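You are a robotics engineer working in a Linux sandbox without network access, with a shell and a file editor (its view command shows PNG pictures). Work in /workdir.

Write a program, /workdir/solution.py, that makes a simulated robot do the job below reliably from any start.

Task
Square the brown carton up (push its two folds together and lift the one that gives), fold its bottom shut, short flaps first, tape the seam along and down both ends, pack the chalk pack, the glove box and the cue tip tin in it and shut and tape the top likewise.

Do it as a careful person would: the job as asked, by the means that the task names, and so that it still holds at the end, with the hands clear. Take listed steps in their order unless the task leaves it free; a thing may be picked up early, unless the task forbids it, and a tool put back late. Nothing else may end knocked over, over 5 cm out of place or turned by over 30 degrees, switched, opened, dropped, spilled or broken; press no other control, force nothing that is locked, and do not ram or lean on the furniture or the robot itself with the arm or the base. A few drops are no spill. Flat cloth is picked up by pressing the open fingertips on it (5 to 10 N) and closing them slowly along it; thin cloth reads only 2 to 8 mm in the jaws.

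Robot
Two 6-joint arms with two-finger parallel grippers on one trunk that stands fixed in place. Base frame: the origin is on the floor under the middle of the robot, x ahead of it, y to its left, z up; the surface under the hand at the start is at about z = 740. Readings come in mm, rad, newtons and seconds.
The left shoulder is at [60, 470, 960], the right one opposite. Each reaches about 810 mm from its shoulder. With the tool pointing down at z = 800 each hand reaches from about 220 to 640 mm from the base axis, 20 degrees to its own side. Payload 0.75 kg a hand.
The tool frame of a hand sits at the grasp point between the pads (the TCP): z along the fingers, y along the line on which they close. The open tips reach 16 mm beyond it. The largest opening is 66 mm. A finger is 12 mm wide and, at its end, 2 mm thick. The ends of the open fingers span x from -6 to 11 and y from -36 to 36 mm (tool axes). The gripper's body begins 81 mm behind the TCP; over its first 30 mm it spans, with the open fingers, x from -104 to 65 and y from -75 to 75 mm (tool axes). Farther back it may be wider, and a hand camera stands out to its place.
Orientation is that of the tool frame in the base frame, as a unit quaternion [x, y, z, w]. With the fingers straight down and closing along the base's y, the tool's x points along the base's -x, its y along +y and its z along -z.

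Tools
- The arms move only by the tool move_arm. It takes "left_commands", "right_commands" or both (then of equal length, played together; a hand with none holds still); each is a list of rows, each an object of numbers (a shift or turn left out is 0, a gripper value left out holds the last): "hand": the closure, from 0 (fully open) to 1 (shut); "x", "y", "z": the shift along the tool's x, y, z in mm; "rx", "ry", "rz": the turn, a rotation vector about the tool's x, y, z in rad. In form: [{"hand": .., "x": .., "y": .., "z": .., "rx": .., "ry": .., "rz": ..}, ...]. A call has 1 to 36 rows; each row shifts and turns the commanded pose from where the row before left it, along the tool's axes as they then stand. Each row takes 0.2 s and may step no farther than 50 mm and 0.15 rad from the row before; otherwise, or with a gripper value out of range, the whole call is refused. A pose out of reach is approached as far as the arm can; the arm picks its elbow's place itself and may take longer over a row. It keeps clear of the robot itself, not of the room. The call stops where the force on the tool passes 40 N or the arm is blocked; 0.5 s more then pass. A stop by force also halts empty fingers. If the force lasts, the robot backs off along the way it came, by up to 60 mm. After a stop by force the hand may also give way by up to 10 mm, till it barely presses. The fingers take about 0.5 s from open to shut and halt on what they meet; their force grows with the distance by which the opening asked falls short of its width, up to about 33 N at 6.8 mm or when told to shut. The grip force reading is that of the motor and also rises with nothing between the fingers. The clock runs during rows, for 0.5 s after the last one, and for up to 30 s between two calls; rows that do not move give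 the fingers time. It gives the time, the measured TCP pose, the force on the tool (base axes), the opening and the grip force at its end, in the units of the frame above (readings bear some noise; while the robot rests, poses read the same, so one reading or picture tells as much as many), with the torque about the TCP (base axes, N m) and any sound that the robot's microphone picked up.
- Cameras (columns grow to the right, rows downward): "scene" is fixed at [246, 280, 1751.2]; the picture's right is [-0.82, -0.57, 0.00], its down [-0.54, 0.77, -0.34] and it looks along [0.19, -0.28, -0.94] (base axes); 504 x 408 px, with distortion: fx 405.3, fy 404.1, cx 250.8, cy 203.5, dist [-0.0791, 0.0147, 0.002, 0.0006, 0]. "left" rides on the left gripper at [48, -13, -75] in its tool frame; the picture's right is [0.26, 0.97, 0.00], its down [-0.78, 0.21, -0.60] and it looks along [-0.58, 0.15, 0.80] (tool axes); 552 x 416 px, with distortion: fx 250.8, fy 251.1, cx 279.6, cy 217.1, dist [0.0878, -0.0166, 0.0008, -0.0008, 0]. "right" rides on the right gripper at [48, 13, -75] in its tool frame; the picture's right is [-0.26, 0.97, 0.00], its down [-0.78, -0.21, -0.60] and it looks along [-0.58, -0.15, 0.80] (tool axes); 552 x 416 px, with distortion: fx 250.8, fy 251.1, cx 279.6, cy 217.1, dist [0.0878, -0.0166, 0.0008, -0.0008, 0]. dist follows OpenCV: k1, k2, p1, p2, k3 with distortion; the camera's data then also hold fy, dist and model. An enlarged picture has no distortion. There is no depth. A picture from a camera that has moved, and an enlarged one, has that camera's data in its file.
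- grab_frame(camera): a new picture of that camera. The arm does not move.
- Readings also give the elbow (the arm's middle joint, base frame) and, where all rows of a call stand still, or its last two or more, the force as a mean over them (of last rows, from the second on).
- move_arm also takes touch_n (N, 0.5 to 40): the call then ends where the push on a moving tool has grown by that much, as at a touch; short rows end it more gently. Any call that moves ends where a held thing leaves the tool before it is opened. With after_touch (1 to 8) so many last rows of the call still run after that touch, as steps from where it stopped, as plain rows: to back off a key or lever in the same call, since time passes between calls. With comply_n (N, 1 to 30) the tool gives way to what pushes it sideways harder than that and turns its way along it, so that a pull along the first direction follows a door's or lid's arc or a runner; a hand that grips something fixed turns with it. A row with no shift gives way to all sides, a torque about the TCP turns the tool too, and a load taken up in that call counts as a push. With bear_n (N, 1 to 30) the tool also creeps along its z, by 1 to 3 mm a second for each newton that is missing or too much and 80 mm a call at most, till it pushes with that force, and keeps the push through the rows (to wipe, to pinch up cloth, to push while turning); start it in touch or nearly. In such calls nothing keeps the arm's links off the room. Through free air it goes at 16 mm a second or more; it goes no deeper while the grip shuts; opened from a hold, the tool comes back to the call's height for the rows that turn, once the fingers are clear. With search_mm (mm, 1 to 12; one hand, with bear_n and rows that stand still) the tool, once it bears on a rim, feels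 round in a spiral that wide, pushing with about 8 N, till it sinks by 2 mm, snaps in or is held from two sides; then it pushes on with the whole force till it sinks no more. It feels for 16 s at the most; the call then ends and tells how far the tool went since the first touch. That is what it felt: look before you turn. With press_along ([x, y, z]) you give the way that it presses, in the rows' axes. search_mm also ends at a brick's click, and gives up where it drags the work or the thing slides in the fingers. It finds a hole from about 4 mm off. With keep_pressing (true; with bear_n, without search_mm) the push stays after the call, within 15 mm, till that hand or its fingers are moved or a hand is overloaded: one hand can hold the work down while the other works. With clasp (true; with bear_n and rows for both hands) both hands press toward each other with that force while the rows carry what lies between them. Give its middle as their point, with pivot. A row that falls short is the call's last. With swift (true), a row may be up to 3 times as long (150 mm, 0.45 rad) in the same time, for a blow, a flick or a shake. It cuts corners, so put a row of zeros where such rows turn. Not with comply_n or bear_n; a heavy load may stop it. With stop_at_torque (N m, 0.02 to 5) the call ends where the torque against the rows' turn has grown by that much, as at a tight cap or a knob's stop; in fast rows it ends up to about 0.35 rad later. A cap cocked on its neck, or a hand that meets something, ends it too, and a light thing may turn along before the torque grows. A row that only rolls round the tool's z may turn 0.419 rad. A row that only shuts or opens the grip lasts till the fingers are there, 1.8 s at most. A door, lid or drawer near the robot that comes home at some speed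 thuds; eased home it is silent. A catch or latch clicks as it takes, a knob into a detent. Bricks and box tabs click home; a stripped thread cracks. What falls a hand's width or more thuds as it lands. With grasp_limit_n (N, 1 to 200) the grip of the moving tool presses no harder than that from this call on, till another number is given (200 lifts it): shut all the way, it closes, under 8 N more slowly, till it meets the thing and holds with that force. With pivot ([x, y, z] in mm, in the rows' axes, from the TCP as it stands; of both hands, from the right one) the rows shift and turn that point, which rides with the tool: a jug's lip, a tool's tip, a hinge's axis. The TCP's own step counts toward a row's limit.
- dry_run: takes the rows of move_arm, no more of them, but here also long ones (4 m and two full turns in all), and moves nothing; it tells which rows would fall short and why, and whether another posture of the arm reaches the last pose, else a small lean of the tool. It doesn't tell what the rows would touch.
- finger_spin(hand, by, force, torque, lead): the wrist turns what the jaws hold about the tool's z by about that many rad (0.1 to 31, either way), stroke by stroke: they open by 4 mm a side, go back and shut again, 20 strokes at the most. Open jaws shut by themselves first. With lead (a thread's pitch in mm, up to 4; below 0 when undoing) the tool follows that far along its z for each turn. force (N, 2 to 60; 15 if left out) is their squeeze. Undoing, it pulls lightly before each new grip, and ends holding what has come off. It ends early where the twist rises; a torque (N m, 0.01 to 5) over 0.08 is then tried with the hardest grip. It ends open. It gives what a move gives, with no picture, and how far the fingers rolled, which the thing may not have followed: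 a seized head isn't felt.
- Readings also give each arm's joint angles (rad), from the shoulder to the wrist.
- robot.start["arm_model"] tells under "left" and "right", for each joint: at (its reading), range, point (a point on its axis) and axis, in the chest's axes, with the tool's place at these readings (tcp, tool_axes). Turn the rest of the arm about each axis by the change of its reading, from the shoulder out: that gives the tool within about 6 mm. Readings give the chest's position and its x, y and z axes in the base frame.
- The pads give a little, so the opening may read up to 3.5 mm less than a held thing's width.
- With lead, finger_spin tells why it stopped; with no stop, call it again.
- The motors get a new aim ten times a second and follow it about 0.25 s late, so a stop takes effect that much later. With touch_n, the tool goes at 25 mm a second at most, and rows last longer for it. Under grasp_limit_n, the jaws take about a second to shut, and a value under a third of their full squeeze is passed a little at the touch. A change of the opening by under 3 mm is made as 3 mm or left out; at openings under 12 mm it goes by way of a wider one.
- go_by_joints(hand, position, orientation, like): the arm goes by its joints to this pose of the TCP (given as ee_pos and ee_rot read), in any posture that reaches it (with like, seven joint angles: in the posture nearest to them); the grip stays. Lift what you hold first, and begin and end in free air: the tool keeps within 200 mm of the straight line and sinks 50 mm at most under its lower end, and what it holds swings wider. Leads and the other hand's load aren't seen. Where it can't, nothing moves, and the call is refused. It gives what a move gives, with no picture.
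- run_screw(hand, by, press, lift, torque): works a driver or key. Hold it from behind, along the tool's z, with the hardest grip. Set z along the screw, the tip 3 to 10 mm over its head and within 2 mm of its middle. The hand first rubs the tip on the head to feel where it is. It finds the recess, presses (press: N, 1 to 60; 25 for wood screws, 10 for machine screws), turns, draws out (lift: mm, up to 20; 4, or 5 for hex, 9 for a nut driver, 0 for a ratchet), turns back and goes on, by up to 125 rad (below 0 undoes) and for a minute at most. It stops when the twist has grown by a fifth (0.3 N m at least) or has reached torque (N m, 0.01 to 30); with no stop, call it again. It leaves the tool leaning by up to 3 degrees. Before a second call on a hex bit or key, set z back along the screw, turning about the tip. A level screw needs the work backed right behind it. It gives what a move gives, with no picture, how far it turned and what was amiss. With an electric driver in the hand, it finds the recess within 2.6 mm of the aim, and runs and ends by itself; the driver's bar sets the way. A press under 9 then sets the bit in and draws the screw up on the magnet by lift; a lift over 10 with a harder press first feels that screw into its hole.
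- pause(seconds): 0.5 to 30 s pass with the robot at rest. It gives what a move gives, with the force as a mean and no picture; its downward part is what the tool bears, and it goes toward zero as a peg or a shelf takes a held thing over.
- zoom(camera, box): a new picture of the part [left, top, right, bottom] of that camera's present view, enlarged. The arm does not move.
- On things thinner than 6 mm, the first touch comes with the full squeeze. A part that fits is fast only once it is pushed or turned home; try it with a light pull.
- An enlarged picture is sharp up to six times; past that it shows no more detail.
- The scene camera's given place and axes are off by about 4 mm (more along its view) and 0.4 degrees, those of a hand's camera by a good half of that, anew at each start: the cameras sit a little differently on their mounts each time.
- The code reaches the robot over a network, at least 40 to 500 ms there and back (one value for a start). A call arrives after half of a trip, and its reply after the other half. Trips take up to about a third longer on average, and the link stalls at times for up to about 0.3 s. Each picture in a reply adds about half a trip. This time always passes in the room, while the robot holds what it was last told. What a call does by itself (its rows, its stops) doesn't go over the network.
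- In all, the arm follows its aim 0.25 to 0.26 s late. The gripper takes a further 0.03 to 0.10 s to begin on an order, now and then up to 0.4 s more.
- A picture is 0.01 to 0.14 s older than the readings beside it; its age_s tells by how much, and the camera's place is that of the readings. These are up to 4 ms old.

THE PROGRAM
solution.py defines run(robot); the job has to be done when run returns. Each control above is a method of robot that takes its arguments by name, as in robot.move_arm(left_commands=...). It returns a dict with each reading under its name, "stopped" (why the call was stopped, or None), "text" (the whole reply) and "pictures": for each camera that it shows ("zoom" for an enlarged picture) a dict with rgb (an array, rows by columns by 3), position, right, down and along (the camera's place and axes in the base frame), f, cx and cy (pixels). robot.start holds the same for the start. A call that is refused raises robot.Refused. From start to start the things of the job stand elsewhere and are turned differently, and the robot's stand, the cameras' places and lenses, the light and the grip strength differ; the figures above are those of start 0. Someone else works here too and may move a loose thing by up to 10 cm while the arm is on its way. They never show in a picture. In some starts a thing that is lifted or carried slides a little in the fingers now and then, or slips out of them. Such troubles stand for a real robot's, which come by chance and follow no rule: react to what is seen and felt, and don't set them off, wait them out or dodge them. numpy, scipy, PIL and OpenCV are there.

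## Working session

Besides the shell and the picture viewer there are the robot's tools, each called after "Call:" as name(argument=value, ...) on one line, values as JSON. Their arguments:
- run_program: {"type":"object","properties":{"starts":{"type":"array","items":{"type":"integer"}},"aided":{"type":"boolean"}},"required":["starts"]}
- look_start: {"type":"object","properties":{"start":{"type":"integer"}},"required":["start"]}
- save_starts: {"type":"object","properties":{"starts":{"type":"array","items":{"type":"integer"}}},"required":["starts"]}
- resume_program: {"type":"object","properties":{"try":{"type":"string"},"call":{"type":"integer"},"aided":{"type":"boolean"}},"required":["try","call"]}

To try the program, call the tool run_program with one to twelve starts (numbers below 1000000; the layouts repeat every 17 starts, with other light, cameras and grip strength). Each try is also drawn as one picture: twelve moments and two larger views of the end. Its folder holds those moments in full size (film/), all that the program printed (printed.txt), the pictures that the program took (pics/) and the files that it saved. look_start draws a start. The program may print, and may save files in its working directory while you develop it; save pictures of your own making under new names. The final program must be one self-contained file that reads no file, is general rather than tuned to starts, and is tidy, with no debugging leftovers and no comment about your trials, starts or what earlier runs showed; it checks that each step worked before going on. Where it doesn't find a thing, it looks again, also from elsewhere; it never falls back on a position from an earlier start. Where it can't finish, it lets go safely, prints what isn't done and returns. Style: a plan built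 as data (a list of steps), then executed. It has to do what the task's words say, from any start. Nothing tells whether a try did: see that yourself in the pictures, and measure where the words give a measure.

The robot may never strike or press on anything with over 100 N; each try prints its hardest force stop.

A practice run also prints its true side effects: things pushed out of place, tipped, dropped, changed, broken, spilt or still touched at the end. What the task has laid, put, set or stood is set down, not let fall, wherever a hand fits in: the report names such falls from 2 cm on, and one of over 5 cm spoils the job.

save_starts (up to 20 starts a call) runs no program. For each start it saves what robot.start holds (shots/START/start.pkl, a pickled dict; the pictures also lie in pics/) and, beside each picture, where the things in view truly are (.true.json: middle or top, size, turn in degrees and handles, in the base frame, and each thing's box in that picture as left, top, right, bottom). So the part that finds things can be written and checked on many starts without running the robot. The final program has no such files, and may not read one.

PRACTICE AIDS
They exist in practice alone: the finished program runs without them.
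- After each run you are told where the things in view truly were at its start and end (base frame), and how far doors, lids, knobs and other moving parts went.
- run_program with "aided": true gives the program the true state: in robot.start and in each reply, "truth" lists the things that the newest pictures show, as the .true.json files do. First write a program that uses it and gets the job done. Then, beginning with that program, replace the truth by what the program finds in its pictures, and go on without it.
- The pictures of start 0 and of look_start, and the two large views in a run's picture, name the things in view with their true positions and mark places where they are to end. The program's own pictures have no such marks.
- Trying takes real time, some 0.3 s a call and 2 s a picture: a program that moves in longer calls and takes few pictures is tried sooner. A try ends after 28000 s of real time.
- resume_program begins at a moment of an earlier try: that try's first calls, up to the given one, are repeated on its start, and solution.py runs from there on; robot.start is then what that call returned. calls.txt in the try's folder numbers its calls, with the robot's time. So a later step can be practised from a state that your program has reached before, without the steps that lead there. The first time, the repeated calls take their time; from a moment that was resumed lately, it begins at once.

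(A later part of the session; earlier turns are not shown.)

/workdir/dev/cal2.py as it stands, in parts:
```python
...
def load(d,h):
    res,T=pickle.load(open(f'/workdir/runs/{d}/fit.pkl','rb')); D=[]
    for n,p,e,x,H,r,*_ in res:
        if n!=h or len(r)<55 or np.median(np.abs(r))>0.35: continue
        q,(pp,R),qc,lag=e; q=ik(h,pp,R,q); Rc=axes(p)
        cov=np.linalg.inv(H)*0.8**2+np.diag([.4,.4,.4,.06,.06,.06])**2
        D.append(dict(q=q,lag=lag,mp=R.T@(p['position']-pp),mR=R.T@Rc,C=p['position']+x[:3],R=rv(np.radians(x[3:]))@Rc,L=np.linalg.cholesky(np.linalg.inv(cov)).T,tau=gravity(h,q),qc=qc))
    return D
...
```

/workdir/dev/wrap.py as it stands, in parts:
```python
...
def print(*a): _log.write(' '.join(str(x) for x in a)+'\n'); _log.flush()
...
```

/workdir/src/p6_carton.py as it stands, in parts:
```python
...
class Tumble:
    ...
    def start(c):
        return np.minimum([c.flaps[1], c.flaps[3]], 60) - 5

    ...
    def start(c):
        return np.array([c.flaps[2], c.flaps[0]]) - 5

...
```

```bash
cd /workdir && cat src/p2_see.py
```

```text
# ---------------------------------------------------------------- shapes

class Boxes:
    """A shape made of boxes: their centres, their axes (as rows) and their half sizes."""

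    CORNERS = np.array([[i, j, k] for i in (-1, 1) for j in (-1, 1) for k in (-1, 1)], float)

    def __init__(self, centres, axes, halves):
        self.centres, self.axes, self.halves = (np.asarray(v, float) for v in (centres, axes, halves))

    @classmethod
    def of(cls, parts):
        return cls(*zip(*parts))

    def placed(self, R, origin):
        return Boxes(self.centres @ R.T + origin, self.axes @ R.T, self.halves)

    def corners(self):
        return self.centres[:, None] + (self.CORNERS * self.halves[:, None]) @ self.axes

    def distance(self, points):
        local = np.abs(np.einsum("bij,nbj->nbi", self.axes, points[:, None] - self.centres)) - self.halves
        return float((np.linalg.norm(np.maximum(local, 0), axis=2) + np.minimum(local.max(2), 0)).min())

    def without(self, box):
        return Boxes(*(np.delete(v, box, 0) for v in (self.centres, self.axes, self.halves)))

    def hit_by(self, origin, rays, reach=np.inf):
        start = np.einsum("bij,bj->bi", self.axes, origin - self.centres)
        step = (rays @ self.axes.reshape(-1, 3).T).reshape(len(rays), len(start), 3) + 1e-12
        a, b = (-self.halves - start) / step, (self.halves - start) / step
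        return (np.minimum(np.maximum(a, b).min(2), reach) > np.maximum(np.minimum(a, b).max(2), 0)).any(1)

    def marks(self, spacing):
        """Points along the edges, as the box, the axis of the edge and the place in the box."""
        found = []
        for b, half in enumerate(self.halves):
            for k in np.nonzero(half > 3.5)[0]:
                n = max(2, int(2 * half[k] / spacing))
                for t in ((np.arange(n) + 0.5) / n * 2 - 1) * (half[k] - 2):
                    for s1, s2 in ((1, 1), (1, -1), (-1, 1), (-1, -1)):
                        place = half.copy()
                        place[k], place[k - 1], place[k - 2] = t, s1 * half[k - 1], s2 * half[k - 2]
                        found.append((b, k, place))
        return [np.array(v) for v in zip(*found)]

    def points(self, box, place):
        return self.centres[box] + np.einsum("ni,nij->nj", place, self.axes[box])


def block(centre, size):
    return [(centre, np.eye(3), np.array(size) / 2)]


def drum(centre, radius, height, n=8):
    half = [radius, radius * np.tan(np.pi / 2 / n), height / 2]
    return [(centre, about_z(np.pi * k / n), half) for k in range(n)]


LENGTH, WIDTH, BOARD, FLAP = 220.0, 150.0, 3.5, 76.0
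LONG_CREASE, SHORT_CREASE = 50.75, 46.5


def tube(skew, lower=(0, 0, 0, 0), upper=(0, 0, 0, 0)):
    """The carton round its middle, its length along x; flaps count from -y, +x, +y, -x, inward positive."""
    a, b = X * LENGTH / 2, heading(180 - skew) * WIDTH / 2
    parts = []
    for i, (middle, along) in enumerate(((-b, a), (a, b), (b, -a), (-a, -b))):
        d = unit(along)
        out = cross(d, Z)
        middle = middle + out * BOARD / 2
        crease, half_flap = (SHORT_CREASE, 72.0) if i % 2 else (LONG_CREASE, 107.2)
        parts.append((middle, [d, out, Z], [norm(along) + 0.4, BOARD / 2, crease]))
        for end, angle in ((-Z, lower[i]), (Z, upper[i])):
            u = end * cos(angle) - out * sin(angle)
            parts.append((middle + end * crease + u * FLAP / 2, [d, cross(u, d), u], [half_flap, BOARD / 2, FLAP / 2]))
    return Boxes.of(parts)


LYING, INVERTED, UPRIGHT = "lying", "inverted", "upright"
MIDDLE = {INVERTED: 126.25, UPRIGHT: 52.5}


@dataclass
class Carton:
    """The carton's stance, pose, skew and upper flaps.

    Lying, the pose is that of the wall it lies on, with the open ends along the heading;
    else it is that of its middle, with the seam along the heading.
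    """
    stance: str
    pose: np.ndarray
    skew: float = 90.0
    flaps: tuple = (0, 0, 0, 0)

    @property
    def axes(self):
        return heading(self.pose[2]), heading(self.pose[2] + 90)

    @property
    def crease(self):
        return TABLE + MIDDLE[self.stance] + LONG_CREASE

    def point(self, along, across, z):
        ahead, left = self.axes
        return np.array([self.pose[0], self.pose[1], z]) + ahead * along + left * across

    def local(self, point):
        return np.array([(point - self.point(0, 0, 0)) @ axis for axis in self.axes])

    def numbers(self):
        return np.array([*self.pose, self.skew, *self.flaps], float)

    def given(self, numbers):
        return Carton(self.stance, np.array(numbers[:3]), numbers[3], tuple(numbers[4:]))

    def shape(self):
        if self.stance == LYING:
            middle = Z * BOARD + (Z * sin(self.skew) - Y * cos(self.skew)) * WIDTH / 2
            return on_table(tube(self.skew).placed(np.column_stack([Y, Z, X]), middle), self.pose)
        lower = (90 if self.stance == UPRIGHT else 0,) * 4
        return on_table(tube(self.skew, lower, self.flaps).placed(np.eye(3), Z * MIDDLE[self.stance]), self.pose)


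GUN_MIDDLE = 28.5
GUN_PARTS = block((-88.5, -17, GUN_MIDDLE), (129, 24, 30)) + drum((36, 9, GUN_MIDDLE), 53.5, 48)
TAPE_SPAN = [((108.0, -12, GUN_MIDDLE), about_z(np.radians(62.3)), (53, 0.5, 24))]
GUN_SHAPE = Boxes.of(GUN_PARTS)

# Each colour is one or more ranges: middle hue, half their width and least saturation.
CARD = ((30.5, 7.5, 0.32),)
TAPE = ((30, 6.5, 0.52),)
RED = ((2, 9, 0.3),)
ORANGE = ((17.5, 5.5, 0.38), (21, 6, 0.79))
GREEN = ((130, 30, 0.28),)
BLUE = ((218, 22, 0.28),)

Kind = namedtuple("Kind", "colour shape size period")
CHALK, GLOVE, TIN, GUN, CARTON = "chalk pack", "glove box", "cue tip tin", "tape gun", "carton"
KINDS = {
    CHALK: Kind(BLUE, Boxes.of(block((0, 0, 13), (96, 49, 26))), (96, 49, 26), 180),
    GLOVE: Kind(GREEN, Boxes.of(block((0, 0, 16), (80, 44, 32))), (80, 44, 32), 180),
    TIN: Kind(ORANGE, Boxes.of(drum((0, 0, 20), 25.3, 8, 6)), (51, 51, 24), 0),
    GUN: Kind(RED + TAPE, GUN_SHAPE, (307, 125, 58), 360),
}


def on_table(shape, pose):
    return shape.placed(turn(Z * pose[2]), [pose[0], pose[1], TABLE])


# ---------------------------------------------------------------- seeing

def ramp(v):
    return np.clip(v, 0, 1)


def tint(rgb, colour):
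    """How surely, from 0 to 1, white-balanced pixels are of a colour."""
    hue, saturation, value = np.moveaxis(cv2.cvtColor(rgb, cv2.COLOR_RGB2HSV), -1, 0)
    depth = np.max([np.minimum((half - np.abs(wrap(hue - middle))) / 2, (saturation - least) / 0.08)
                    for middle, half, least in colour], 0)
    return ramp(depth + 0.5) * ramp((value - 0.22) / 0.12)


def table_grey(rgb):
    rgb = rgb[::2, ::2].reshape(-1, 3) + 2.0
    grey = (np.ptp(np.log(rgb), axis=1) < 0.16) & (rgb.mean(1) > 65)
    return np.median(rgb[grey], 0) if grey.sum() > 1500 else None


Match = namedtuple("Match", "box place ray normal pixel")


class View:
    """A picture, undistorted and white-balanced, with the place of its camera."""

    def __init__(self, camera, picture, white, joints):
        self.camera, self.joints = camera, joints
        self.f, self.centre = picture["f"], np.array([picture["cx"], picture["cy"]])
        rgb = np.ascontiguousarray(picture["rgb"])
        if picture.get("dist") is not None:
            given, wanted = (np.array([[self.f, 0, self.centre[0]], [0, fy, self.centre[1]], [0, 0, 1]])
                             for fy in (picture.get("fy", self.f), self.f))
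            rgb = cv2.undistort(rgb, given, np.array(picture["dist"], float), None, wanted)
        self.rgb = (cv2.GaussianBlur(rgb.astype(np.float32), (0, 0), 0.5) + 2) / np.float32(white)
        self.size = np.array(rgb.shape[1::-1])
        u, _, v = np.linalg.svd(np.column_stack([picture["right"], picture["down"], picture["along"]]))
        self.given = self.C, self.R = np.array(picture["position"], float), u @ v
        self.dusk = 0.38
        self.votes = {}

    def lit(self, rgb):
        """Pixels darker than `dusk` may be the robot, so they say nothing about what is behind."""
        return ramp((rgb.mean(-1) - self.dusk) / 0.12)

    def corrected(self, trim):
        """The camera's true place, from six numbers for its mount and six for its arm's joints."""
        C, R = self.given
        if self.joints is None:
            return C + trim[:3], turn(trim[3:6]) @ R
        p0, R0 = forward(self.camera, self.joints)
        p1, R1 = forward(self.camera, self.joints + np.radians(trim[6:]))
        return p1 + R1 @ (R0.T @ (C - p0) + trim[:3]), R1 @ turn(trim[3:6]) @ R0.T @ R

    def pixels(self, rays):
        return np.clip(self.centre + self.f * rays[..., :2] / np.maximum(rays[..., 2:], 1e-3), -8000, 8000)

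    def project(self, points):
        return self.pixels((points - self.C) @ self.R)

    def sample(self, pixels):
        return cv2.remap(self.rgb, pixels.astype(np.float32), None, cv2.INTER_LINEAR, borderValue=(0.01,) * 3)

    def vote(self, colour):
        """Per pixel: for the colour (1), against it (-1) or silent (0)."""
        if colour not in self.votes:
            own = cv2.morphologyEx(tint(self.rgb, colour), cv2.MORPH_CLOSE, np.ones((3, 3)))
            self.votes[colour] = own - (1 - own) * self.lit(self.rgb)
        return self.votes[colour]

    def cover(self, corners, colour):
        """The votes within a shape's outline and the outline's area, both in square mm."""
        rays = (corners - self.C) @ self.R
        pixels = self.pixels(rays)
        low = np.clip(pixels.min((0, 1)), 0, self.size).astype(int)
        high = np.clip(pixels.max((0, 1)) + 2, 0, self.size).astype(int)
        if (high <= low).any():
            return np.zeros(2)
        mask = np.zeros((high - low)[::-1], np.uint8)
        for box in np.round((pixels - low) * 8).astype(np.int32):
            cv2.fillConvexPoly(mask, cv2.convexHull(box), 1, shift=3)
        area = cv2.countNonZero(mask) * (max(rays[..., 2].mean(), 50) / self.f) ** 2
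        return area * np.array([cv2.mean(self.vote(colour)[low[1]:high[1], low[0]:high[0]], mask)[0], 1])

    def blobs(self, colour, height, least):
        """Where patches of a colour would lie if they were at that height."""
        _, _, stats, middles = cv2.connectedComponentsWithStats((self.vote(colour) > 0.5).astype(np.uint8))
        for area, middle in zip(stats[1:, 4], middles[1:]):
            ray = self.R @ np.append((middle - self.centre) / self.f, 1)
            depth = (height - self.C[2]) / min(ray[2], -1e-3)
            if area > 12 and area * (depth / self.f) ** 2 > least:
                yield self.C + ray * depth

    def contrast(self, points, directions):
        """How plainly, from 0 to 1, the picture shows an edge of the given direction at each point."""
        pixels = self.project(points)
        along = self.project(points + directions) - pixels
        along /= np.linalg.norm(along, axis=1)[:, None] + 1e-9
        across = along[:, ::-1] * [-1, 1]
        rows = [np.log(0.06 + self.sample(pixels[:, None] + along[:, None] * s + across[:, None] * np.arange(-3, 4)[:, None]))
                for s in (-3, 0, 3)]
        steps = np.array([row[:, 2:] - row[:, :-2] for row in rows])
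        steady = np.linalg.norm(steps.mean(0), axis=2) - 1.5 * np.linalg.norm(steps.std(0), axis=2)
        return ramp(steady.max(1) / 0.1)

    def match(self, shape, marks, colour, reach, camera):
        """Finds the picture's colour edges within so many pixels of the shape's outline."""
        (box, axis, place), (C, R) = marks, camera
        ray = shape.points(box, place) - C
        ray /= np.linalg.norm(ray, axis=1)[:, None]
        normal = np.cross(ray, shape.axes[box, axis])
        slant, pixels = np.linalg.norm(normal, axis=1), self.pixels(ray @ R)
        k = np.nonzero((slant > 0.3) & (pixels > 4).all(1) & (pixels < self.size - 5).all(1))[0]
        ray, normal = ray[k], normal[k] / slant[k, None]
        ahead, behind = (shape.hit_by(C, ray + s / self.f * normal) for s in (0.15, -0.15))
        normal[ahead] *= -1
        k, ray, normal = (v[ahead != behind] for v in (k, ray, normal))
        bold = shape.hit_by(C, ray - 4 / self.f * normal) & ~shape.hit_by(C, ray + 5 / self.f * normal)
        k, ray, normal = k[bold], ray[bold] @ R, normal[bold] @ R
        pixel = ray[:, 2] ** 1.5 / self.f
        if not len(k):
            return Match(box[k], place[k], ray, normal, pixel)
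        t = np.arange(-reach - 4, reach + 4.1, 0.5)
        rgb = self.sample(self.pixels(ray[:, None] + normal[:, None] * (t * pixel[:, None])[..., None]))
        own = tint(rgb, colour)
        inside, outside = (np.cumsum(np.pad(v, ((0, 0), (1, 0))), 1) for v in (own, (1 - own) * self.lit(rgb)))
        j = np.arange(8, len(t) - 8)
        clear = (inside[:, j - 1] - inside[:, j - 8]) * (outside[:, j + 9] - outside[:, j + 2]) / 49
        best = (clear * (1 - 0.25 * (t[j] / reach) ** 2)).argmax(1)
        rows = np.arange(len(k))
        across = (rgb - rgb.mean(2, keepdims=True))[rows[:, None], j[best][:, None] + np.arange(-7, 8)]
        fall = np.einsum("nij,nj->ni", across[:, :-1] - across[:, 1:], across[:, :4].mean(1) - across[:, -4:].mean(1))
        fall = np.maximum(fall, 0) ** 2 + 1e-12
        shift = t[j[best]] + fall @ np.arange(-3.25, 3.5, 0.5) / fall.sum(1)
        ray = ray + normal * (shift * pixel)[:, None]
        good = clear[rows, best] > 0.55
        return Match(box[k][good], place[k][good], ray[good], normal[good], pixel[good])


def misfit(camera, shape, match):
    """How many pixels the shape's outline lies outside the matched edges."""
    ray = (shape.points(match.box, match.place) - camera[0]) @ camera[1]
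    return ((ray / np.linalg.norm(ray, axis=1)[:, None] - match.ray) * match.normal).sum(1) / match.pixel


def least_squares(residuals, x, prior, spread, scale, rounds):
    """Robust Gauss-Newton with a Gaussian prior; gives the estimate and its standard deviations."""
    stiffness = np.diag((2 * scale / np.asarray(spread, float)) ** 2)
    for _ in range(rounds):
        r = residuals(x)
        J = np.column_stack([(residuals(x + 1e-3 * e) - r) / 1e-3 for e in np.eye(len(x))])
        w = 1 / (1 + (r / scale) ** 2)
        H = J.T @ (J * w[:, None]) + stiffness
        x = x - np.linalg.solve(H, J.T @ (w * r) + stiffness @ (x - prior))
    return x, 2 * scale * np.sqrt(np.diag(np.linalg.inv(H)))


def cover(views, shape, colour):
    corners = shape.corners()
    return sum(view.cover(corners, colour) for view in views)


def climb(views, build, colour, x, steps, halvings):
    """Pattern search for the parameters whose outlines hold most of the colour and least else."""
    x, steps = np.array(x, float), np.array(steps, float)
    best = cover(views, build(x), colour)[0]
    for _ in range(halvings):
        for _ in range(12):
            before = best
            for move in np.diag(steps)[steps > 0]:
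                for trial in (x + move, x - move):
                    score = cover(views, build(trial), colour)[0]
                    if score > best + 1:
                        x, best = trial, score
                        break
            if best == before:
                break
        steps /= 2
    return x, best


Fit = namedtuple("Fit", "x doubt edges share matches")


def refine(views, build, colour, x, spread, reaches=(8, 4, 3), spacing=9, nudge=0.25):
    """Fits the parameters to the colour edges; counts the edges that agree and their share of those found.

    Each camera may turn a little as well, since none is placed exactly.
    """
    n, build = len(x), lru_cache(2)(build)
    prior = x = np.concatenate([x, np.zeros(2 * len(views))])
    spread = np.concatenate([spread, np.full(2 * len(views), nudge)])
    marks = build(tuple(x[:n])).marks(spacing)

    def cameras(trial):
        return [(view.C, view.R @ turn([*angles, 0])) for view, angles in zip(views, trial[n:].reshape(-1, 2))]

    def residuals(trial):
        shape = build(tuple(trial[:n]))
        return np.concatenate([misfit(camera, shape, match) for camera, match in zip(cameras(trial), matches)])

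    for reach in reaches:
        matches = [view.match(build(tuple(x[:n])), marks, colour, reach, camera) for view, camera in zip(views, cameras(x))]
        x, doubt = least_squares(residuals, x, prior, spread, reach / 5, 3)
    agree = np.abs(residuals(x)) < 1.5
    return Fit(x[:n], doubt[:n], int(agree.sum()), agree.sum() / max(1, len(agree)), matches)


def find_thing(views, name, guess=None):
    """The pose (x, y, yaw) of a loose thing on the table, or None."""
    kind = KINDS[name]

    def build(x):
        return on_table(kind.shape, x)

    seeds = []
    for view in views:
        for p in view.blobs(kind.colour, TABLE + 0.8 * kind.size[2], 0.15 * kind.size[1] ** 2):
            if 200 < p[0] < 800 and abs(p[1]) < 750 and all(norm(p - s) > 30 for s in seeds):
                seeds.append(p)
    starts = [(p[0], p[1], yaw) for p in seeds for yaw in range(0, max(kind.period, 1), 60)]
    starts += [] if guess is None else [guess]
    if not starts:
        return None
    steps = np.array([kind.size[1] / 4, kind.size[1] / 4, 16 * bool(kind.period)])
    x, _ = max((climb(views, build, kind.colour, s, steps, 2) for s in starts), key=lambda r: r[1])
    x, _ = climb(views, build, kind.colour, x, steps / 4, 3)
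    fit = refine(views, build, kind.colour, x, (10, 10, 10 if kind.period else 0.01), spacing=4)
    seen = max(view.cover(build(fit.x).corners(), kind.colour)[0] for view in views)
    if fit.edges < 15 or fit.share < 0.6 or fit.doubt.max() > 4 or seen < 0.3 * kind.size[1] ** 2:
        return None
    return np.array([fit.x[0], fit.x[1], wrap(fit.x[2], kind.period or 360)])


FLAP_ANGLES = np.arange(-60, 121, 3)
FLAP_RIM = np.array([(a, 1, 0) for a in np.linspace(-0.85, 0.85, 10)]
                    + [(a, b, 0) for a in (-1, 1) for b in np.linspace(-0.4, 0.8, 6)])


def flap_evidence(views, carton, i):
    """For each angle, how well the views show the free edges of an upper flap standing so."""
    box, points, directions = 3 * i + 2, [], []
    for angle in FLAP_ANGLES:
        shape = replace(carton, flaps=(angle,) * 4).shape()
        axes = shape.axes[box][[0, 2, 1]]
        points.append(shape.centres[box] + FLAP_RIM * shape.halves[box][[0, 2, 1]] @ axes)
        directions.append(axes[(FLAP_RIM[:, 1] < 1).astype(int)])
    points, directions, rest = np.vstack(points), np.vstack(directions), carton.shape().without(box)
    votes = sum((view.contrast(points, directions) - 0.3) * ~rest.hit_by(view.C, points - view.C, 0.995) for view in views)
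    return votes.reshape(len(FLAP_ANGLES), -1).sum(1)


def with_flaps_seen(views, carton):
    """The carton with each upper flap at the angle that the views support best."""
    for i in (0, 2, 1, 3) * 2:
        merit = flap_evidence(views, carton, i) - np.minimum(np.abs(FLAP_ANGLES - carton.flaps[i]) / 12, 3)
        carton = replace(carton, flaps=carton.flaps[:i] + (FLAP_ANGLES[merit.argmax()],) + carton.flaps[i + 1:])
    return carton


def find_carton(views, expected):
    """The carton near where and how it is expected, or None."""
    def build(x):
        return expected.given(x).shape()

    standing = expected.stance != LYING
    skew = 0 if standing or expected.skew < 10 else 8
    x, _ = climb(views, build, CARD, expected.numbers(), (20, 20, 8, skew, 0, 0, 0, 0), 5)
    spread = (10, 10, 5, 3 if standing else 0.05 + skew) + (4,) * 4
    fit = refine(views, build, CARD, x, spread)
    if standing:
        x = with_flaps_seen(views, expected.given(np.r_[fit.x[:4], x[4:]])).numbers()
        fit = refine(views, build, CARD, x, spread[:4] + (1.5,) * 4)
    if fit.edges < 50 or fit.share < 0.7 or fit.doubt[:3].max() > 4.5:
        return None
    return expected.given(fit.x)


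def edges_of(view, shape):
    """Matches a shape in a view whose camera is only roughly placed; None if it does not fit well."""
    def build(x):
        return shape.placed(np.eye(3), np.array(x[:3]) - view.C).placed(turn(x[3:]), view.C)

    fit = refine([view], build, CARD, np.zeros(6), (20, 20, 20, 6, 6, 6), (30, 16, 8, 4, 3))
    return fit.matches[0] if fit.edges >= 50 and fit.share > 0.85 else None


def fit_trims(views, matches, carton):
    """Finds the cameras' mounts, the joints' offsets and the flat carton's pose that explain all edges."""
    arm = [2, 2, 3, 0.25, 0.25, 0.25, 3, 3, 3, 3, 3, 3]
    spread = [50, 50, 10] + [5, 5, 7, 0.5, 0.5, 0.5] + arm + arm
    parts = {"scene": slice(3, 9), "left": slice(9, 21), "right": slice(21, 33)}
    x = prior = np.concatenate([carton.pose, np.zeros(30)])
    flat = replace(carton, pose=ZERO).shape().placed(np.eye(3), -Z * TABLE)

    def residuals(trial):
        shape = on_table(flat, trial)
        return np.concatenate([misfit(v.corrected(trial[parts[v.camera]]), shape, m) for v, m in zip(views, matches)])

    for scale, rounds in ((4, 3), (2, 1), (0.6, 3)):
        x, _ = least_squares(residuals, x, prior, spread, scale, rounds)
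    return x[:3], {camera: x[part] for camera, part in parts.items()}, np.median(np.abs(residuals(x)))
```

```bash
cd /workdir && for f in dev/wrap.py dev/x2.py dev/x3.py dev/x5.py dev/x6.py dev/off.py tools/mk.sh tools/res.py tools/lg.sh tools/mos.py; do echo "#### $f"; cat $f; done; ls; ls tries 2>/dev/null | tail -5
```

```text
#### dev/wrap.py

# ======================= dev wrapper
import pickle, base64, io, time, zlib, traceback
np.set_printoptions(precision=1, suppress=True, linewidth=220)
_log=open('log.txt','a'); T={}; J=[None]; NC=[0]
def print(*a): _log.write(' '.join(str(x) for x in a)+'\n'); _log.flush()
class Proxy:
    def __init__(s,r): s._r=r; s.start=r.start; s.Refused=r.Refused; s.t=r.start.get('clock',0); s.last=r.start
    def __getattr__(s,n):
        f=getattr(s._r,n)
        def g(**k):
            r=f(**k); NC[0]+=1; s.t=r.get('clock',s.t)
            if 'left_ee_pos' in r: s.last=r
            if r.get('truth'):
                for t in r['truth']: T[t['name']]=dict(t,n=NC[0])
            for key in r:
                if 'sound' in key and r[key]: print('  SOUND',s.t,str(r[key])[:100])
            if r.get('stopped'): print('  STOP',s.t,r['stopped'][:250])
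            return r
        return g
class _P(pickle.Pickler):
    def persistent_id(s,o):
        if isinstance(o,Proxy): return 'robot'
        if isinstance(o,View): return 'none'
        if isinstance(o,type) and globals().get(o.__name__) is o: return 'c'+o.__name__
class _U(pickle.Unpickler):
    def persistent_load(s,i): return s.robot if i=='robot' else None if i=='none' else globals()[i[1:]]
def dump(job,i):
    b=io.BytesIO(); _P(b).dump(job); open('states.txt','a').write(f'{i} {NC[0]} {job.robot.t} {base64.b64encode(zlib.compress(b.getvalue())).decode()}\n')
def tstate():
    s=''; c=T.get('brown carton'); n=max([t['n'] for t in T.values()]+[0])
    for k,t in sorted(T.items(),key=lambda v:v[0].split()[::-1]):
        if 'now' in t and t['n']>=n-3 and abs(t['now'])>0.9:
            w=k.split()[2:]; s+=f" {''.join(x[0] if x!='bottom' else 'B' for x in w[:-1])}{'W' if w[-1]=='wall' else ''}={t['now']:.0f}"
    return s
def tpose(c):
    n=max([t['n'] for t in T.values()]+[0]); g=lambda k:T[k] if k in T and T[k]['n']>=n-3 else None
    f=g('brown carton')
    if not f: return None
    if c.stance==LYING: return np.array([*f['centre'][:2],c.pose[2]+wrap(f['yaw']+90-c.pose[2],180)])
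    yaw=c.pose[2]+wrap(f['yaw']-c.pose[2],180); w=heading(yaw+90); p=np.array(f['centre'],float); p=p+w*76.75*np.sign((c.point(0,0,0)-p)@w)
    return np.array([p[0],p[1],yaw])
def show(tag,hands=SIDE):
    j=J[0]
    for h in hands:
        a=j.arms[h]; print(f"  {tag} t={j.robot.t:.0f} {h[0]} aim{a.aim.p} err{a.error()} re{angle_between(a.pose()[1],a.aim.R):.1f} F{np.array(j.robot.last[h+'_ft_force'])} op{a.opening}")
def snap(tag,target=None,radius=200):
    j=J[0]; j.views(j.carton_middle() if target is None else target,radius,()); t=tpose(j.carton)
    print(f'  {tag} t={j.robot.t:.0f} #{NC[0]}',None if t is None else t,'tilt',T.get('brown carton',{}).get('tilt'),tstate())
_refine=refine; LASTFIT=[None]
def refine(*a,**k): LASTFIT[0]=_refine(*a,**k); return LASTFIT[0]
def fs(): f=LASTFIT[0]; return f'n{f.edges} s{f.share:.2f} d{f.doubt[:3].max():.1f}' if f else ''
_find_carton=find_carton
def find_carton(views,e):
    c=_find_carton(views,e); x=LASTFIT[0].x; t=tpose(e.given(x))
    print(f'  carton #{NC[0]}',x,fs(),'' if c else 'REJECT','err',None if t is None else x[:3]-t,tstate()); return c
_find_thing=find_thing
def find_thing(views,name,*a,**k):
    LASTFIT[0]=None; x=_find_thing(views,name,*a,**k); t=T.get('red tape gun' if name==GUN else name)
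    print(f'  {name} #{NC[0]}',x,fs(),'err',None if x is None or t is None else np.r_[x[:2]-t['centre'][:2],wrap(x[2]-t['yaw'],KINDS[name].period or 1e-6)],'' if x is not None else t and t['centre']); return x
_fit_trims=fit_trims
def fit_trims(views,m,c):
    r=_fit_trims(views,m,c); t=tpose(c); print('  trims',len(views),f'res {r[2]:.2f}','err',None if t is None else r[0]-t,r[1]['left'][6:],r[1]['right'][6:]); return r
import json
_view=Job.view
def view(s,camera,box=None):
    v=_view(s,camera,box); open('views.txt','a').write(json.dumps([NC[0],camera,np.median(s.greys[camera] or [np.full(3,135.)],0).tolist(),None if v.joints is None else v.joints.tolist(),v.C.tolist(),v.R.tolist()])+'\n'); return v
Job.view=view
FIRST,LAST=0,99
def run(robot):
    px=Proxy(robot); first=0
    if robot.start.get('clock',0)>0:
        first,NC[0],_,b=RESUME; u=_U(io.BytesIO(zlib.decompress(base64.b64decode(b)))); u.robot=px; job=u.load(); job.view('scene')
    else: job=Job(px)
    J[0]=job
    for i,step in list(enumerate(PLAN))[first:LAST+1]:
        dump(job,i); print(f'== {i} {step.title} t={px.t:.0f} #{NC[0]}')
        try: ok=carry_out(job,step) if RETRY else step.action(job,*step.arguments) or True
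        except Exception: print(traceback.format_exc()[-700:]); return
        if not ok: print('GAVE UP'); give_up(job); return
    dump(job,i+1); print(f'== end t={px.t:.0f} #{NC[0]}')
RETRY=False
#### dev/x2.py
_grip=Job.grip
def grip(s,hand,closure,*a,**k):
    if closure==1: show('pre',[hand])
    _grip(s,hand,closure,*a,**k)
    if closure==1: print('  gripped',s.arms[hand].opening)
Job.grip=grip
_wait=Job.wait
def wait(s,t): show('w'); snap('w'); _wait(s,t)
Job.wait=wait
#### dev/x3.py
_move=Job.move
VERB=set()
def move(s,*a,**k):
    _move(s,*a,**k)
    import inspect
    f=inspect.stack()[1].function
    if f in VERB: show(f,[h for h in SIDE if h in k]); snap(f)
Job.move=move
#### dev/x5.py
def gtruth(tag):
    j=J[0]; g=T['red tape gun']; p,R=j.arms['right'].pose()
    c=R.T@(np.array(g['centre'])-p); h=R.T@(np.array(g['handles'][0])-p); d=c-h
    dl=np.degrees(np.arctan2(d[2],-d[0]))+1.4; sw=np.degrees(np.arcsin(d[1]/np.linalg.norm(d)))-10.5
    G=np.array([[-cos(dl),0,sin(dl)],[0,1,0],[-sin(dl),0,-cos(dl)]]).T@turn(Z*sw); m=j.mount
    print(f'  {tag} gun true droop {dl:.1f} swing {sw:.1f} c',c,'roller',c+G@[142,-51,0],'| model droop',round(np.degrees(np.arctan2(m.axes[2,0],-m.axes[0,0])),1),'c',m.origin+m.axes@[0,0,28.5],'roller',m.origin+m.axes@ROLLER,'op',j.arms['right'].opening)
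#### dev/x6.py
_mg=measure_gun
def measure_gun(job): _mg(job); print('  fit',LASTFIT[0].x,fs(),LASTFIT[0].doubt); gtruth('measured')
def exp(job):
    swing(job,TAPING_POSE) if 0 else None
    take_gun(job); measure_gun(job)
_mv=Job.move
def move(s,*a,**k):
    _mv(s,*a,**k)
    import inspect
    f=inspect.stack()[1].function
    if f in VERB:
        show(f,[h for h in SIDE if h in k]); snap(f,radius=190)
        if 'right' in k and 'right' in s.held and T['red tape gun']['n']>=NC[0]-1: gtruth('  ')
Job.move=move
VERB={'lay_tape'}
PLAN+=[Step('gun',exp,()),Step('tape',lay_tape,()),Step('back',return_gun,())]
#### dev/off.py
import pickle,json,glob,time,sys,base64,zlib,io
exec(''.join(open(f).read() for f in sorted(glob.glob('/workdir/src/p*.py'))))
np.set_printoptions(precision=2,suppress=True,linewidth=200)
def loadpic(f):
    d=json.load(open(f[:-4]+'.json')); d={k:(np.array(v) if isinstance(v,list) else v) for k,v in d.items()}
    d['rgb']=cv2.imread(f)[...,::-1].copy(); return d
class _U(pickle.Unpickler):
    def persistent_load(s,i): return None if i in('robot','none') else globals()[i[1:]]
def state(run,n):
    L=[l.split() for l in open(f'/workdir/runs/{run}/states.txt') if int(l.split()[0])==n][-1]
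    return _U(io.BytesIO(zlib.decompress(base64.b64decode(L[3])))).load()
def getviews(run,calls=None):
    out={}
    L=open(f'/workdir/runs/{run}/views.txt').readlines(); F=sorted(glob.glob(f'/workdir/runs/{run}/pics/*.png'),key=lambda g:int(g.split('/')[-1].split('_')[0]))[-len(L):]
    for l,f in zip(L,F):
        n,cam,white,q,C,R=json.loads(l)
        if calls is not None and n not in calls: continue
        v=View(cam,loadpic(f),np.array(white),None if q is None else np.array(q)); v.C,v.R=np.array(C),np.array(R); out[n]=v
    return out
def draw(v,shapes,colour=None,size=None):
    im=np.clip(v.rgb[...,::-1]*140,0,255).astype(np.uint8).copy()
    for sh in shapes:
        for b in v.project(sh.corners()): cv2.polylines(im,[np.round(cv2.convexHull(b.astype(np.float32))*8).astype(np.int32)],True,(255,255,0),1,cv2.LINE_AA,3)
    if colour is not None:
        m=v.vote(colour); im[m>0.5]=im[m>0.5]//2+np.array([0,0,127],np.uint8)
    return cv2.resize(im,size or (504,400))
def sheet(ims,n=3):
    ims=list(ims)
    while len(ims)%n: ims.append(np.zeros_like(ims[0]))
    cv2.imwrite('/tmp/m1.png',np.vstack([np.hstack(ims[i:i+n]) for i in range(0,len(ims),n)]))
#### tools/mk.sh
#!/bin/bash
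# mk.sh [python lines appended]
cd /workdir; cat src/p*.py dev/wrap.py dev/resume.py > solution.py; for l in "$@"; do if [ -f "$l" ]; then cat "$l"; else echo "$l"; fi >> solution.py; done; python3 -c "import ast;ast.parse(open('solution.py').read())"
#### tools/res.py
import sys,glob
d=glob.glob(f'/workdir/runs/{sys.argv[1]}*')[0]; n=int(sys.argv[2])
L=[l.split() for l in open(d+'/states.txt') if int(l.split()[0])==n][-1]
open('/workdir/dev/resume.py','w').write(f'RESUME=({n},{L[1]},{L[2]},{L[3]!r})\n')
print(d,'call',L[1],'t',L[2],[l.strip()[:60] for l in open(d+'/calls.txt') if l.split()[0]==L[1]])
#### tools/lg.sh
#!/bin/bash
# lg.sh [grep pattern] [width] : logs of the last run call
cd /workdir; n=$(ls runs | tail -1 | cut -c1-3); date +%T
for d in runs/${n}_*; do echo "--- $d"; grep -E "${1:-.}" $d/log.txt | sed -E 's/ +/ /g; s/\[ /[/g; s/\. / /g; s/\.\]/]/g' | cut -c1-${2:-170}; done
#### tools/mos.py
import sys,cv2,numpy as np
out=sys.argv[1]; n=int(sys.argv[2]); fs=sys.argv[3:]
ims=[cv2.imread(f) for f in fs]
h=max(i.shape[0] for i in ims); w=max(i.shape[1] for i in ims)
pad=[]
for f,i in zip(fs,ims):
    c=np.zeros((h,w,3),np.uint8); c[:i.shape[0],:i.shape[1]]=i
    cv2.putText(c,f.split('/')[-1][:-4],(3,14),0,0.5,(0,255,255),1); pad.append(c)
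while len(pad)%n: pad.append(np.zeros((h,w,3),np.uint8))
cv2.imwrite(out,np.vstack([np.hstack(pad[i:i+n]) for i in range(0,len(pad),n)]))
dev
pics
runs
shots
solution.py
src
start0
tools
```

```bash
cd /workdir && tools/lg.sh . 200 | tail -60; ls runs/039_start14 runs/039_start14/pics | head -70; tail -30 runs/039_start14/calls.txt | cut -c1-250; grep -rn "rip\|snap" dev/lib*.py | head
```

```text
15:04:02
--- runs/039_start14
== 4 fold the bottom's short flaps t=235 #161
 carton #165 [409.5 -28.7 91.2 91.6 -0.9 -0 0 0 ] n133 s0.90 d0.6 err [-2.2 -1.1 0.2] bB=-1 lB=1 bW=92 lW=88 rW=88
 carton #172 [403.7 -26.5 90.6 92.1 1.2 93 -3.3 93 ] n342 s0.94 d1.3 err [-2.1 -2.8 -0.4] bB=-1 fB=-1 lB=95 rB=96 bW=93 lW=87 rW=87
== 5 turn the seam to the tape gun's hand t=258 #172
 carton #175 [403.8 -26.2 90.6 92 1.3 93 -3.4 93 ] n340 s0.94 d1.3 err [-2 -2.5 -0.4] bB=-1 fB=-1 lB=95 rB=96 bW=93 lW=87 rW=87
 carton #179 [404.2 -25.6 90.5 94 1.4 93.2 -2.9 93 ] n228 s0.91 d0.9 err [-1.6 -1.9 -0.5] bB=-1 fB=-1 lB=95 rB=96 ft=2 bW=93 lW=87 rW=87
 carton #188 [379.5 -93 200.1 92.7 -1.7 87.3 0.4 90 ] n352 s0.97 d1.2 err [0.7 -0.1 0.1] fB=-1 lB=89 rB=91 bW=93 lW=87 rW=87
== 6 fold the bottom's long flaps t=279 #188
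 carton #192 [378.8 -91 20 92.3 -2.2 75 -0.3 6 ] n137 s0.99 d0.5 err [0 1.9 -0 ] fB=-1 lB=89 rB=91 bW=93 lW=87 rW=87
 carton #199 [380 -94.7 19.8 92.6 52.1 84.1 53.3 96 ] n291 s0.97 d1.2 err [0.3 1.2 -0.2] bB=53 fB=53 lB=89 rB=89 bW=93 lW=87 rW=87
== 7 gun t=309 #199
 tape gun #202 [545.5 -498.6 -10 ] n184 s0.80 d1.4 err [-0.5 1.4 -0 ] 
 tape gun #205 [551.5 -499.7 -9.3] n103 s0.73 d1.2 err [5.5 0.3 0.7] 
 fit [8.9 9.1 -0.3 1.5] n147 s0.86 d3.1 [0.1 3.1 1.3 1.6]
 measured gun true droop 38.3 swing 0.3 c [-35.5 21.7 19 ] roller [-147.2 -28.6 107.1] | model droop 36.7 c [-41.1 14.7 21.7] roller [-155.9 -34.8 106 ] op 22.0
== 8 tape t=328 #211
 carton #214 [378.8 -93.6 19.9 92.3 50.4 83.9 51.4 98.9] n162 s0.98 d0.8 err [-1 2.2 -0.1] bB=53 fB=53 lB=89 rB=89 bW=93 lW=87 rW=87
 lay_tape t=338 l aim[349.9 -105.6 918.8] err[0.6 0.5 -3.1] re0.6 F[0.8 -0.7 12.9] op65.9
 lay_tape t=338 #216 [377.7 -89.9 20 ] tilt 90 bB=90 fB=90 lB=90 rB=90 bt=5 ft=-1 bW=93 lW=87 rW=87
 lay_tape t=341 r aim[498.6 -51.9 866.8] err[3.4 -4.3 -12.2] re1.3 F[12.8 7.6 -2.1] op22.0
 lay_tape t=341 #218 [377.7 -89.9 20 ] tilt 90 bB=90 fB=90 lB=90 rB=90 bt=5 ft=-1 bW=93 lW=87 rW=87
 gun true droop 38.6 swing 0.6 c [-36.1 21.6 15.2] roller [-147.5 -28.1 104.1] | model droop 36.7 c [-41.1 14.7 21.7] roller [-155.9 -34.8 106 ] op 22.0
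 lay_tape t=348 l aim[349.9 -105.6 918.8] err[0.8 0.4 -3.1] re0.7 F[-1.1 1.2 13.3] op65.9
 lay_tape t=348 r aim[431.8 -76 930.8] err[-2.3 -4.2 -7.8] re1.9 F[7.2 4.1 3 ] op22.0
 lay_tape t=348 #220 [377.7 -90.9 20 ] tilt 90 bB=90 fB=90 lB=90 rB=90 bt=5 ft=-1 bW=93 lW=87 rW=87
 gun true droop 40.5 swing 2.1 c [-38.1 21 16.7] roller [-147.4 -24.8 110.1] | model droop 36.7 c [-41.1 14.7 21.7] roller [-155.9 -34.8 106 ] op 22.0
 lay_tape t=355 l aim[361.5 15.6 1008.8] err[0.6 -0.5 -3 ] re0.2 F[6.1 -7 0.9] op0.0
 lay_tape t=355 #222 [378.7 -91.9 20 ] tilt 90 bB=90 fB=90 lB=90 rB=90 bt=4 bW=93 lW=87 rW=87
 lay_tape t=361 r aim[314.2 -118.4 930.8] err[-7.9 -1.9 -8.6] re3.0 F[3.4 2.7 2.6] op22.0
 lay_tape t=361 #224 [378.7 -91.9 20 ] tilt 90 bB=90 fB=90 lB=90 rB=90 bt=3 bW=93 lW=87 rW=87
 gun true droop 39.8 swing 1.9 c [-40.4 20.9 17.8] roller [-150.7 -25.4 109.8] | model droop 36.7 c [-41.1 14.7 21.7] roller [-155.9 -34.8 106 ] op 22.0
 lay_tape t=365 l aim[427.1 -77.7 918.8] err[2 -0.4 0.6] re0.3 F[2.8 -2.4 15.9] op0.0
 lay_tape t=365 #226 [378.7 -91.9 20 ] tilt 90 bB=90 fB=90 lB=90 rB=90 bt=3 bW=93 lW=87 rW=87
 lay_tape t=374 l aim[427.1 -77.7 918.8] err[-20.5 -11.6 0.3] re2.4 F[-1 0.6 15.3] op0.0
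 lay_tape t=374 r aim[256.8 -139.1 860.8] err[29 9.3 28.5] re7.3 F[-2 0.1 5.2] op27.0
 lay_tape t=374 #229 [379.7 -94.9 20 ] tilt 90 bB=90 fB=90 lB=90 rB=90 ft=3 bW=93 lW=87 rW=87
 gun true droop 34.3 swing 18.1 c [-32.1 32.9 10.8] roller [-156.7 28.6 95.9] | model droop 36.7 c [-41.1 14.7 21.7] roller [-155.9 -34.8 106 ] op 27.0
 lay_tape t=377 l aim[427.1 -77.7 918.8] err[-11.8 -5.7 0.6] re1.5 F[-2.1 0.3 16 ] op0.0
 lay_tape t=377 r aim[234.2 -147.3 978.8] err[-1.1 -1.1 -2.9] re0.8 F[-1.7 -0.6 -7.3] op22.3
 lay_tape t=377 #231 [378.7 -92.9 20 ] tilt 90 bB=90 fB=90 lB=90 rB=90 bt=2 bW=93 lW=87 rW=87
 gun true droop 35.6 swing -5.0 c [-47 16 14.1] roller [-158.4 -47.3 93.8] | model droop 36.7 c [-41.1 14.7 21.7] roller [-155.9 -34.8 106 ] op 22.3
 lay_tape t=380 l aim[406.7 -21.3 1008.8] err[-0.2 -1 -4.7] re0.7 F[7.3 -6.7 0.2] op0.0
 lay_tape t=380 #233 [379.5 -88.3 21 ] tilt 90 bB=90 fB=90 lB=90 rB=90 bt=2 bW=93 lW=87 rW=87
== 9 back t=380 #233
 ~~~~~~~~~~~^^^^^^^^^^^^^^^^^^^^^
 File "solution.py", line 1532, in return_gun
 job.move((20, 6), right=[aim.but(Z * 50), aim.but(Z * 4)])
 ~~~~~~~~^^^^^^^^^^^^^^^^^^^^^^^^^^^^^^^^^^^^^^^^^^^^^^^^^^
 File "solution.py", line 1729, in move
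 _mv(s,*a,**k)
 ~~~^^^^^^^^^^
 File "solution.py", line 770, in move
 self.play({hand: path + path[-1:] * hold for hand, path in paths.items()})
 ~~~~~~~~~^^^^^^^^^^^^^^^^^^^^^^^^^^^^^^^^^^^^^^^^^^^^^^^^^^^^^^^^^^^^^^^^^
 File "solution.py", line 757, in play
 raise Setback(f"a move was stopped: {stopped}")
<run_path>.Setback: a move was stopped: the right arm cannot reach [498 -504 831]
runs/039_start14:
calls.txt
film
film.png
log.txt
pics
printed.txt
solution.py
states.txt
views.txt

runs/039_start14/pics:
190_right.json
190_right.png
191_scene.json
191_scene.png
193_zoom.json
193_zoom.png
194_left.json
194_left.png
195_right.json
195_right.png
201_zoom.json
201_zoom.png
202_left.json
202_left.png
203_right.json
203_right.png
204_zoom.json
204_zoom.png
205_left.json
205_left.png
206_right.json
206_right.png
209_zoom.json
209_zoom.png
210_left.json
210_left.png
211_right.json
211_right.png
218_zoom.json
218_zoom.png
219_left.json
219_left.png
221_right.json
221_right.png
223_zoom.json
223_zoom.png
224_left.json
224_left.png
225_right.json
225_right.png
231_zoom.json
231_zoom.png
232_left.json
232_left.png
233_right.json
233_right.png
235_zoom.json
235_zoom.png
236_right.json
236_right.png
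238_zoom.json
238_zoom.png
239_right.json
239_right.png
245_zoom.json
245_zoom.png
246_left.json
246_left.png
205 314.4 s grab_frame
206 317.4 s move_arm
207 319.1 s move_arm
208 323.5 s move_arm
209 328.5 s move_arm
210 328.6 s zoom
211 328.7 s grab_frame
212 334.3 s move_arm
213 334.3 s zoom
214 334.5 s grab_frame
215 337.7 s move_arm
216 337.8 s zoom
217 340.9 s move_arm
218 341.0 s zoom
219 347.9 s move_arm
220 347.9 s zoom
221 355.4 s move_arm
222 355.5 s zoom
223 361.3 s move_arm
224 361.4 s zoom
225 365.4 s move_arm
226 365.5 s zoom
227 373.4 s move_arm
228 374.4 s move_arm
229 374.4 s zoom
230 377.3 s move_arm
231 377.4 s zoom
232 380.4 s move_arm
233 380.5 s zoom
234 384.7 s move_arm
dev/lib0.py:71:    def grip(s,h,v,n=3,**kw):
dev/lib1.py:106:    def grip(s,h,g,n=3,**kw): return s.play({h:[s.aim[h].but(g=g)]*n},**kw)
```

```bash
cd /workdir && grep -rn -i "sound\|heard" dev/*.py | head; grep -rih "sound\|heard" runs/*/log.txt runs/*/printed.txt | cut -c1-260 | sort | uniq -c | sort -rn | head -8; python3 -c "
import pickle,glob
d=pickle.load(open(glob.glob('shots/*/start.pkl')[0],'rb')); print(d.keys()); print(d['text'][:1200])"; ls runs | tr '\n' ' '
```

```text
dev/lib0.py:25:            if 'sound' in k or 'heard' in k: print('SOUND',r['clock'],r[k])
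dev/lib1.py:53:            if 'sound' in k or 'heard' in k: print('SOUND',r['clock'],r[k])
dev/wrap.py:17:                if 'sound' in key and r[key]: print('  SOUND',s.t,str(r[key])[:100])
      1 SOUND 189.0 rip
      1 SOUND 186.8 rip
      1 SOUND 184.8 rip
      1 SOUND 175.1 snap
      1 SOUND 168.9 rip
      1 SOUND 163.6 snap
      1 SOUND 160.6 rip, rip, rip, rip
      1 SOUND 159.0 rip
dict_keys(['stopped', 'text', 'clock', 'left_ee_pos', 'left_ee_rot', 'left_ft_force', 'left_ft_torque', 'left_opening', 'left_grasp_force', 'left_joint angles', 'left_elbow', 'right_ee_pos', 'right_ee_rot', 'right_ft_force', 'right_ft_torque', 'right_opening', 'right_grasp_force', 'right_joint angles', 'right_elbow', 'chest position', 'chest axes', 'pictures', 'arm_model'])
clock: 0.0
left_ee_pos: [370.0, 193.6, 1011.3]
left_ee_rot: [0.001, 1.0, 0.007, -0.009]
left_ft_force: [0.5, 0.2, -0.1]
left_ft_torque: [0.0, 0.04, 0.02]
left_opening: 65.9
left_grasp_force: 0.0
left_joint angles: [0.728, 0.211, 0.0, 1.457, 0.002, 1.496, 0.724]
left_elbow: [151.0, 389.1, 1241.0]
right_ee_pos: [323.1, -142.0, 998.5]
right_ee_rot: [-0.003, 1.0, -0.008, -0.007]
right_ft_force: [-0.1, 0.2, 0.2]
right_ft_torque: [-0.01, -0.01, 0.04]
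right_opening: 65.9
right_grasp_force: 0.0
right_joint angles: [0.894, 0.232, 0.0, 1.471, 0.002, 1.459, 0.888]
right_elbow: [140.0, -371.2, 1237.9]
chest position: [-0.0, 0.1, 960.2]
chest axes: [[1.0, 0.0, 0.0], [0.0, 1.0, 0.0], [0.0, 0.0, 1.0]]
002_start16 003_start15 004_start8 005_start8 006_start8 007_start8 008_start8 009_start8 010_start15 011_start8 012_start8 013_start8 014_start8 015_start8 016_start8 017_start8 018_start8 019_start8 020_start8 021_start8 022_start8 023_start8 024_start8 025_start8 026_start8 027_start8 028_start8 029_start8 030_start8 031_start0 031_start12 031_start5 032_start12 032_start14 032_start2 032_start7 033_start14 033_start15 033_start7 034_start14 035_start14 036_start14 037_start14 038_start14 039_start14 
```

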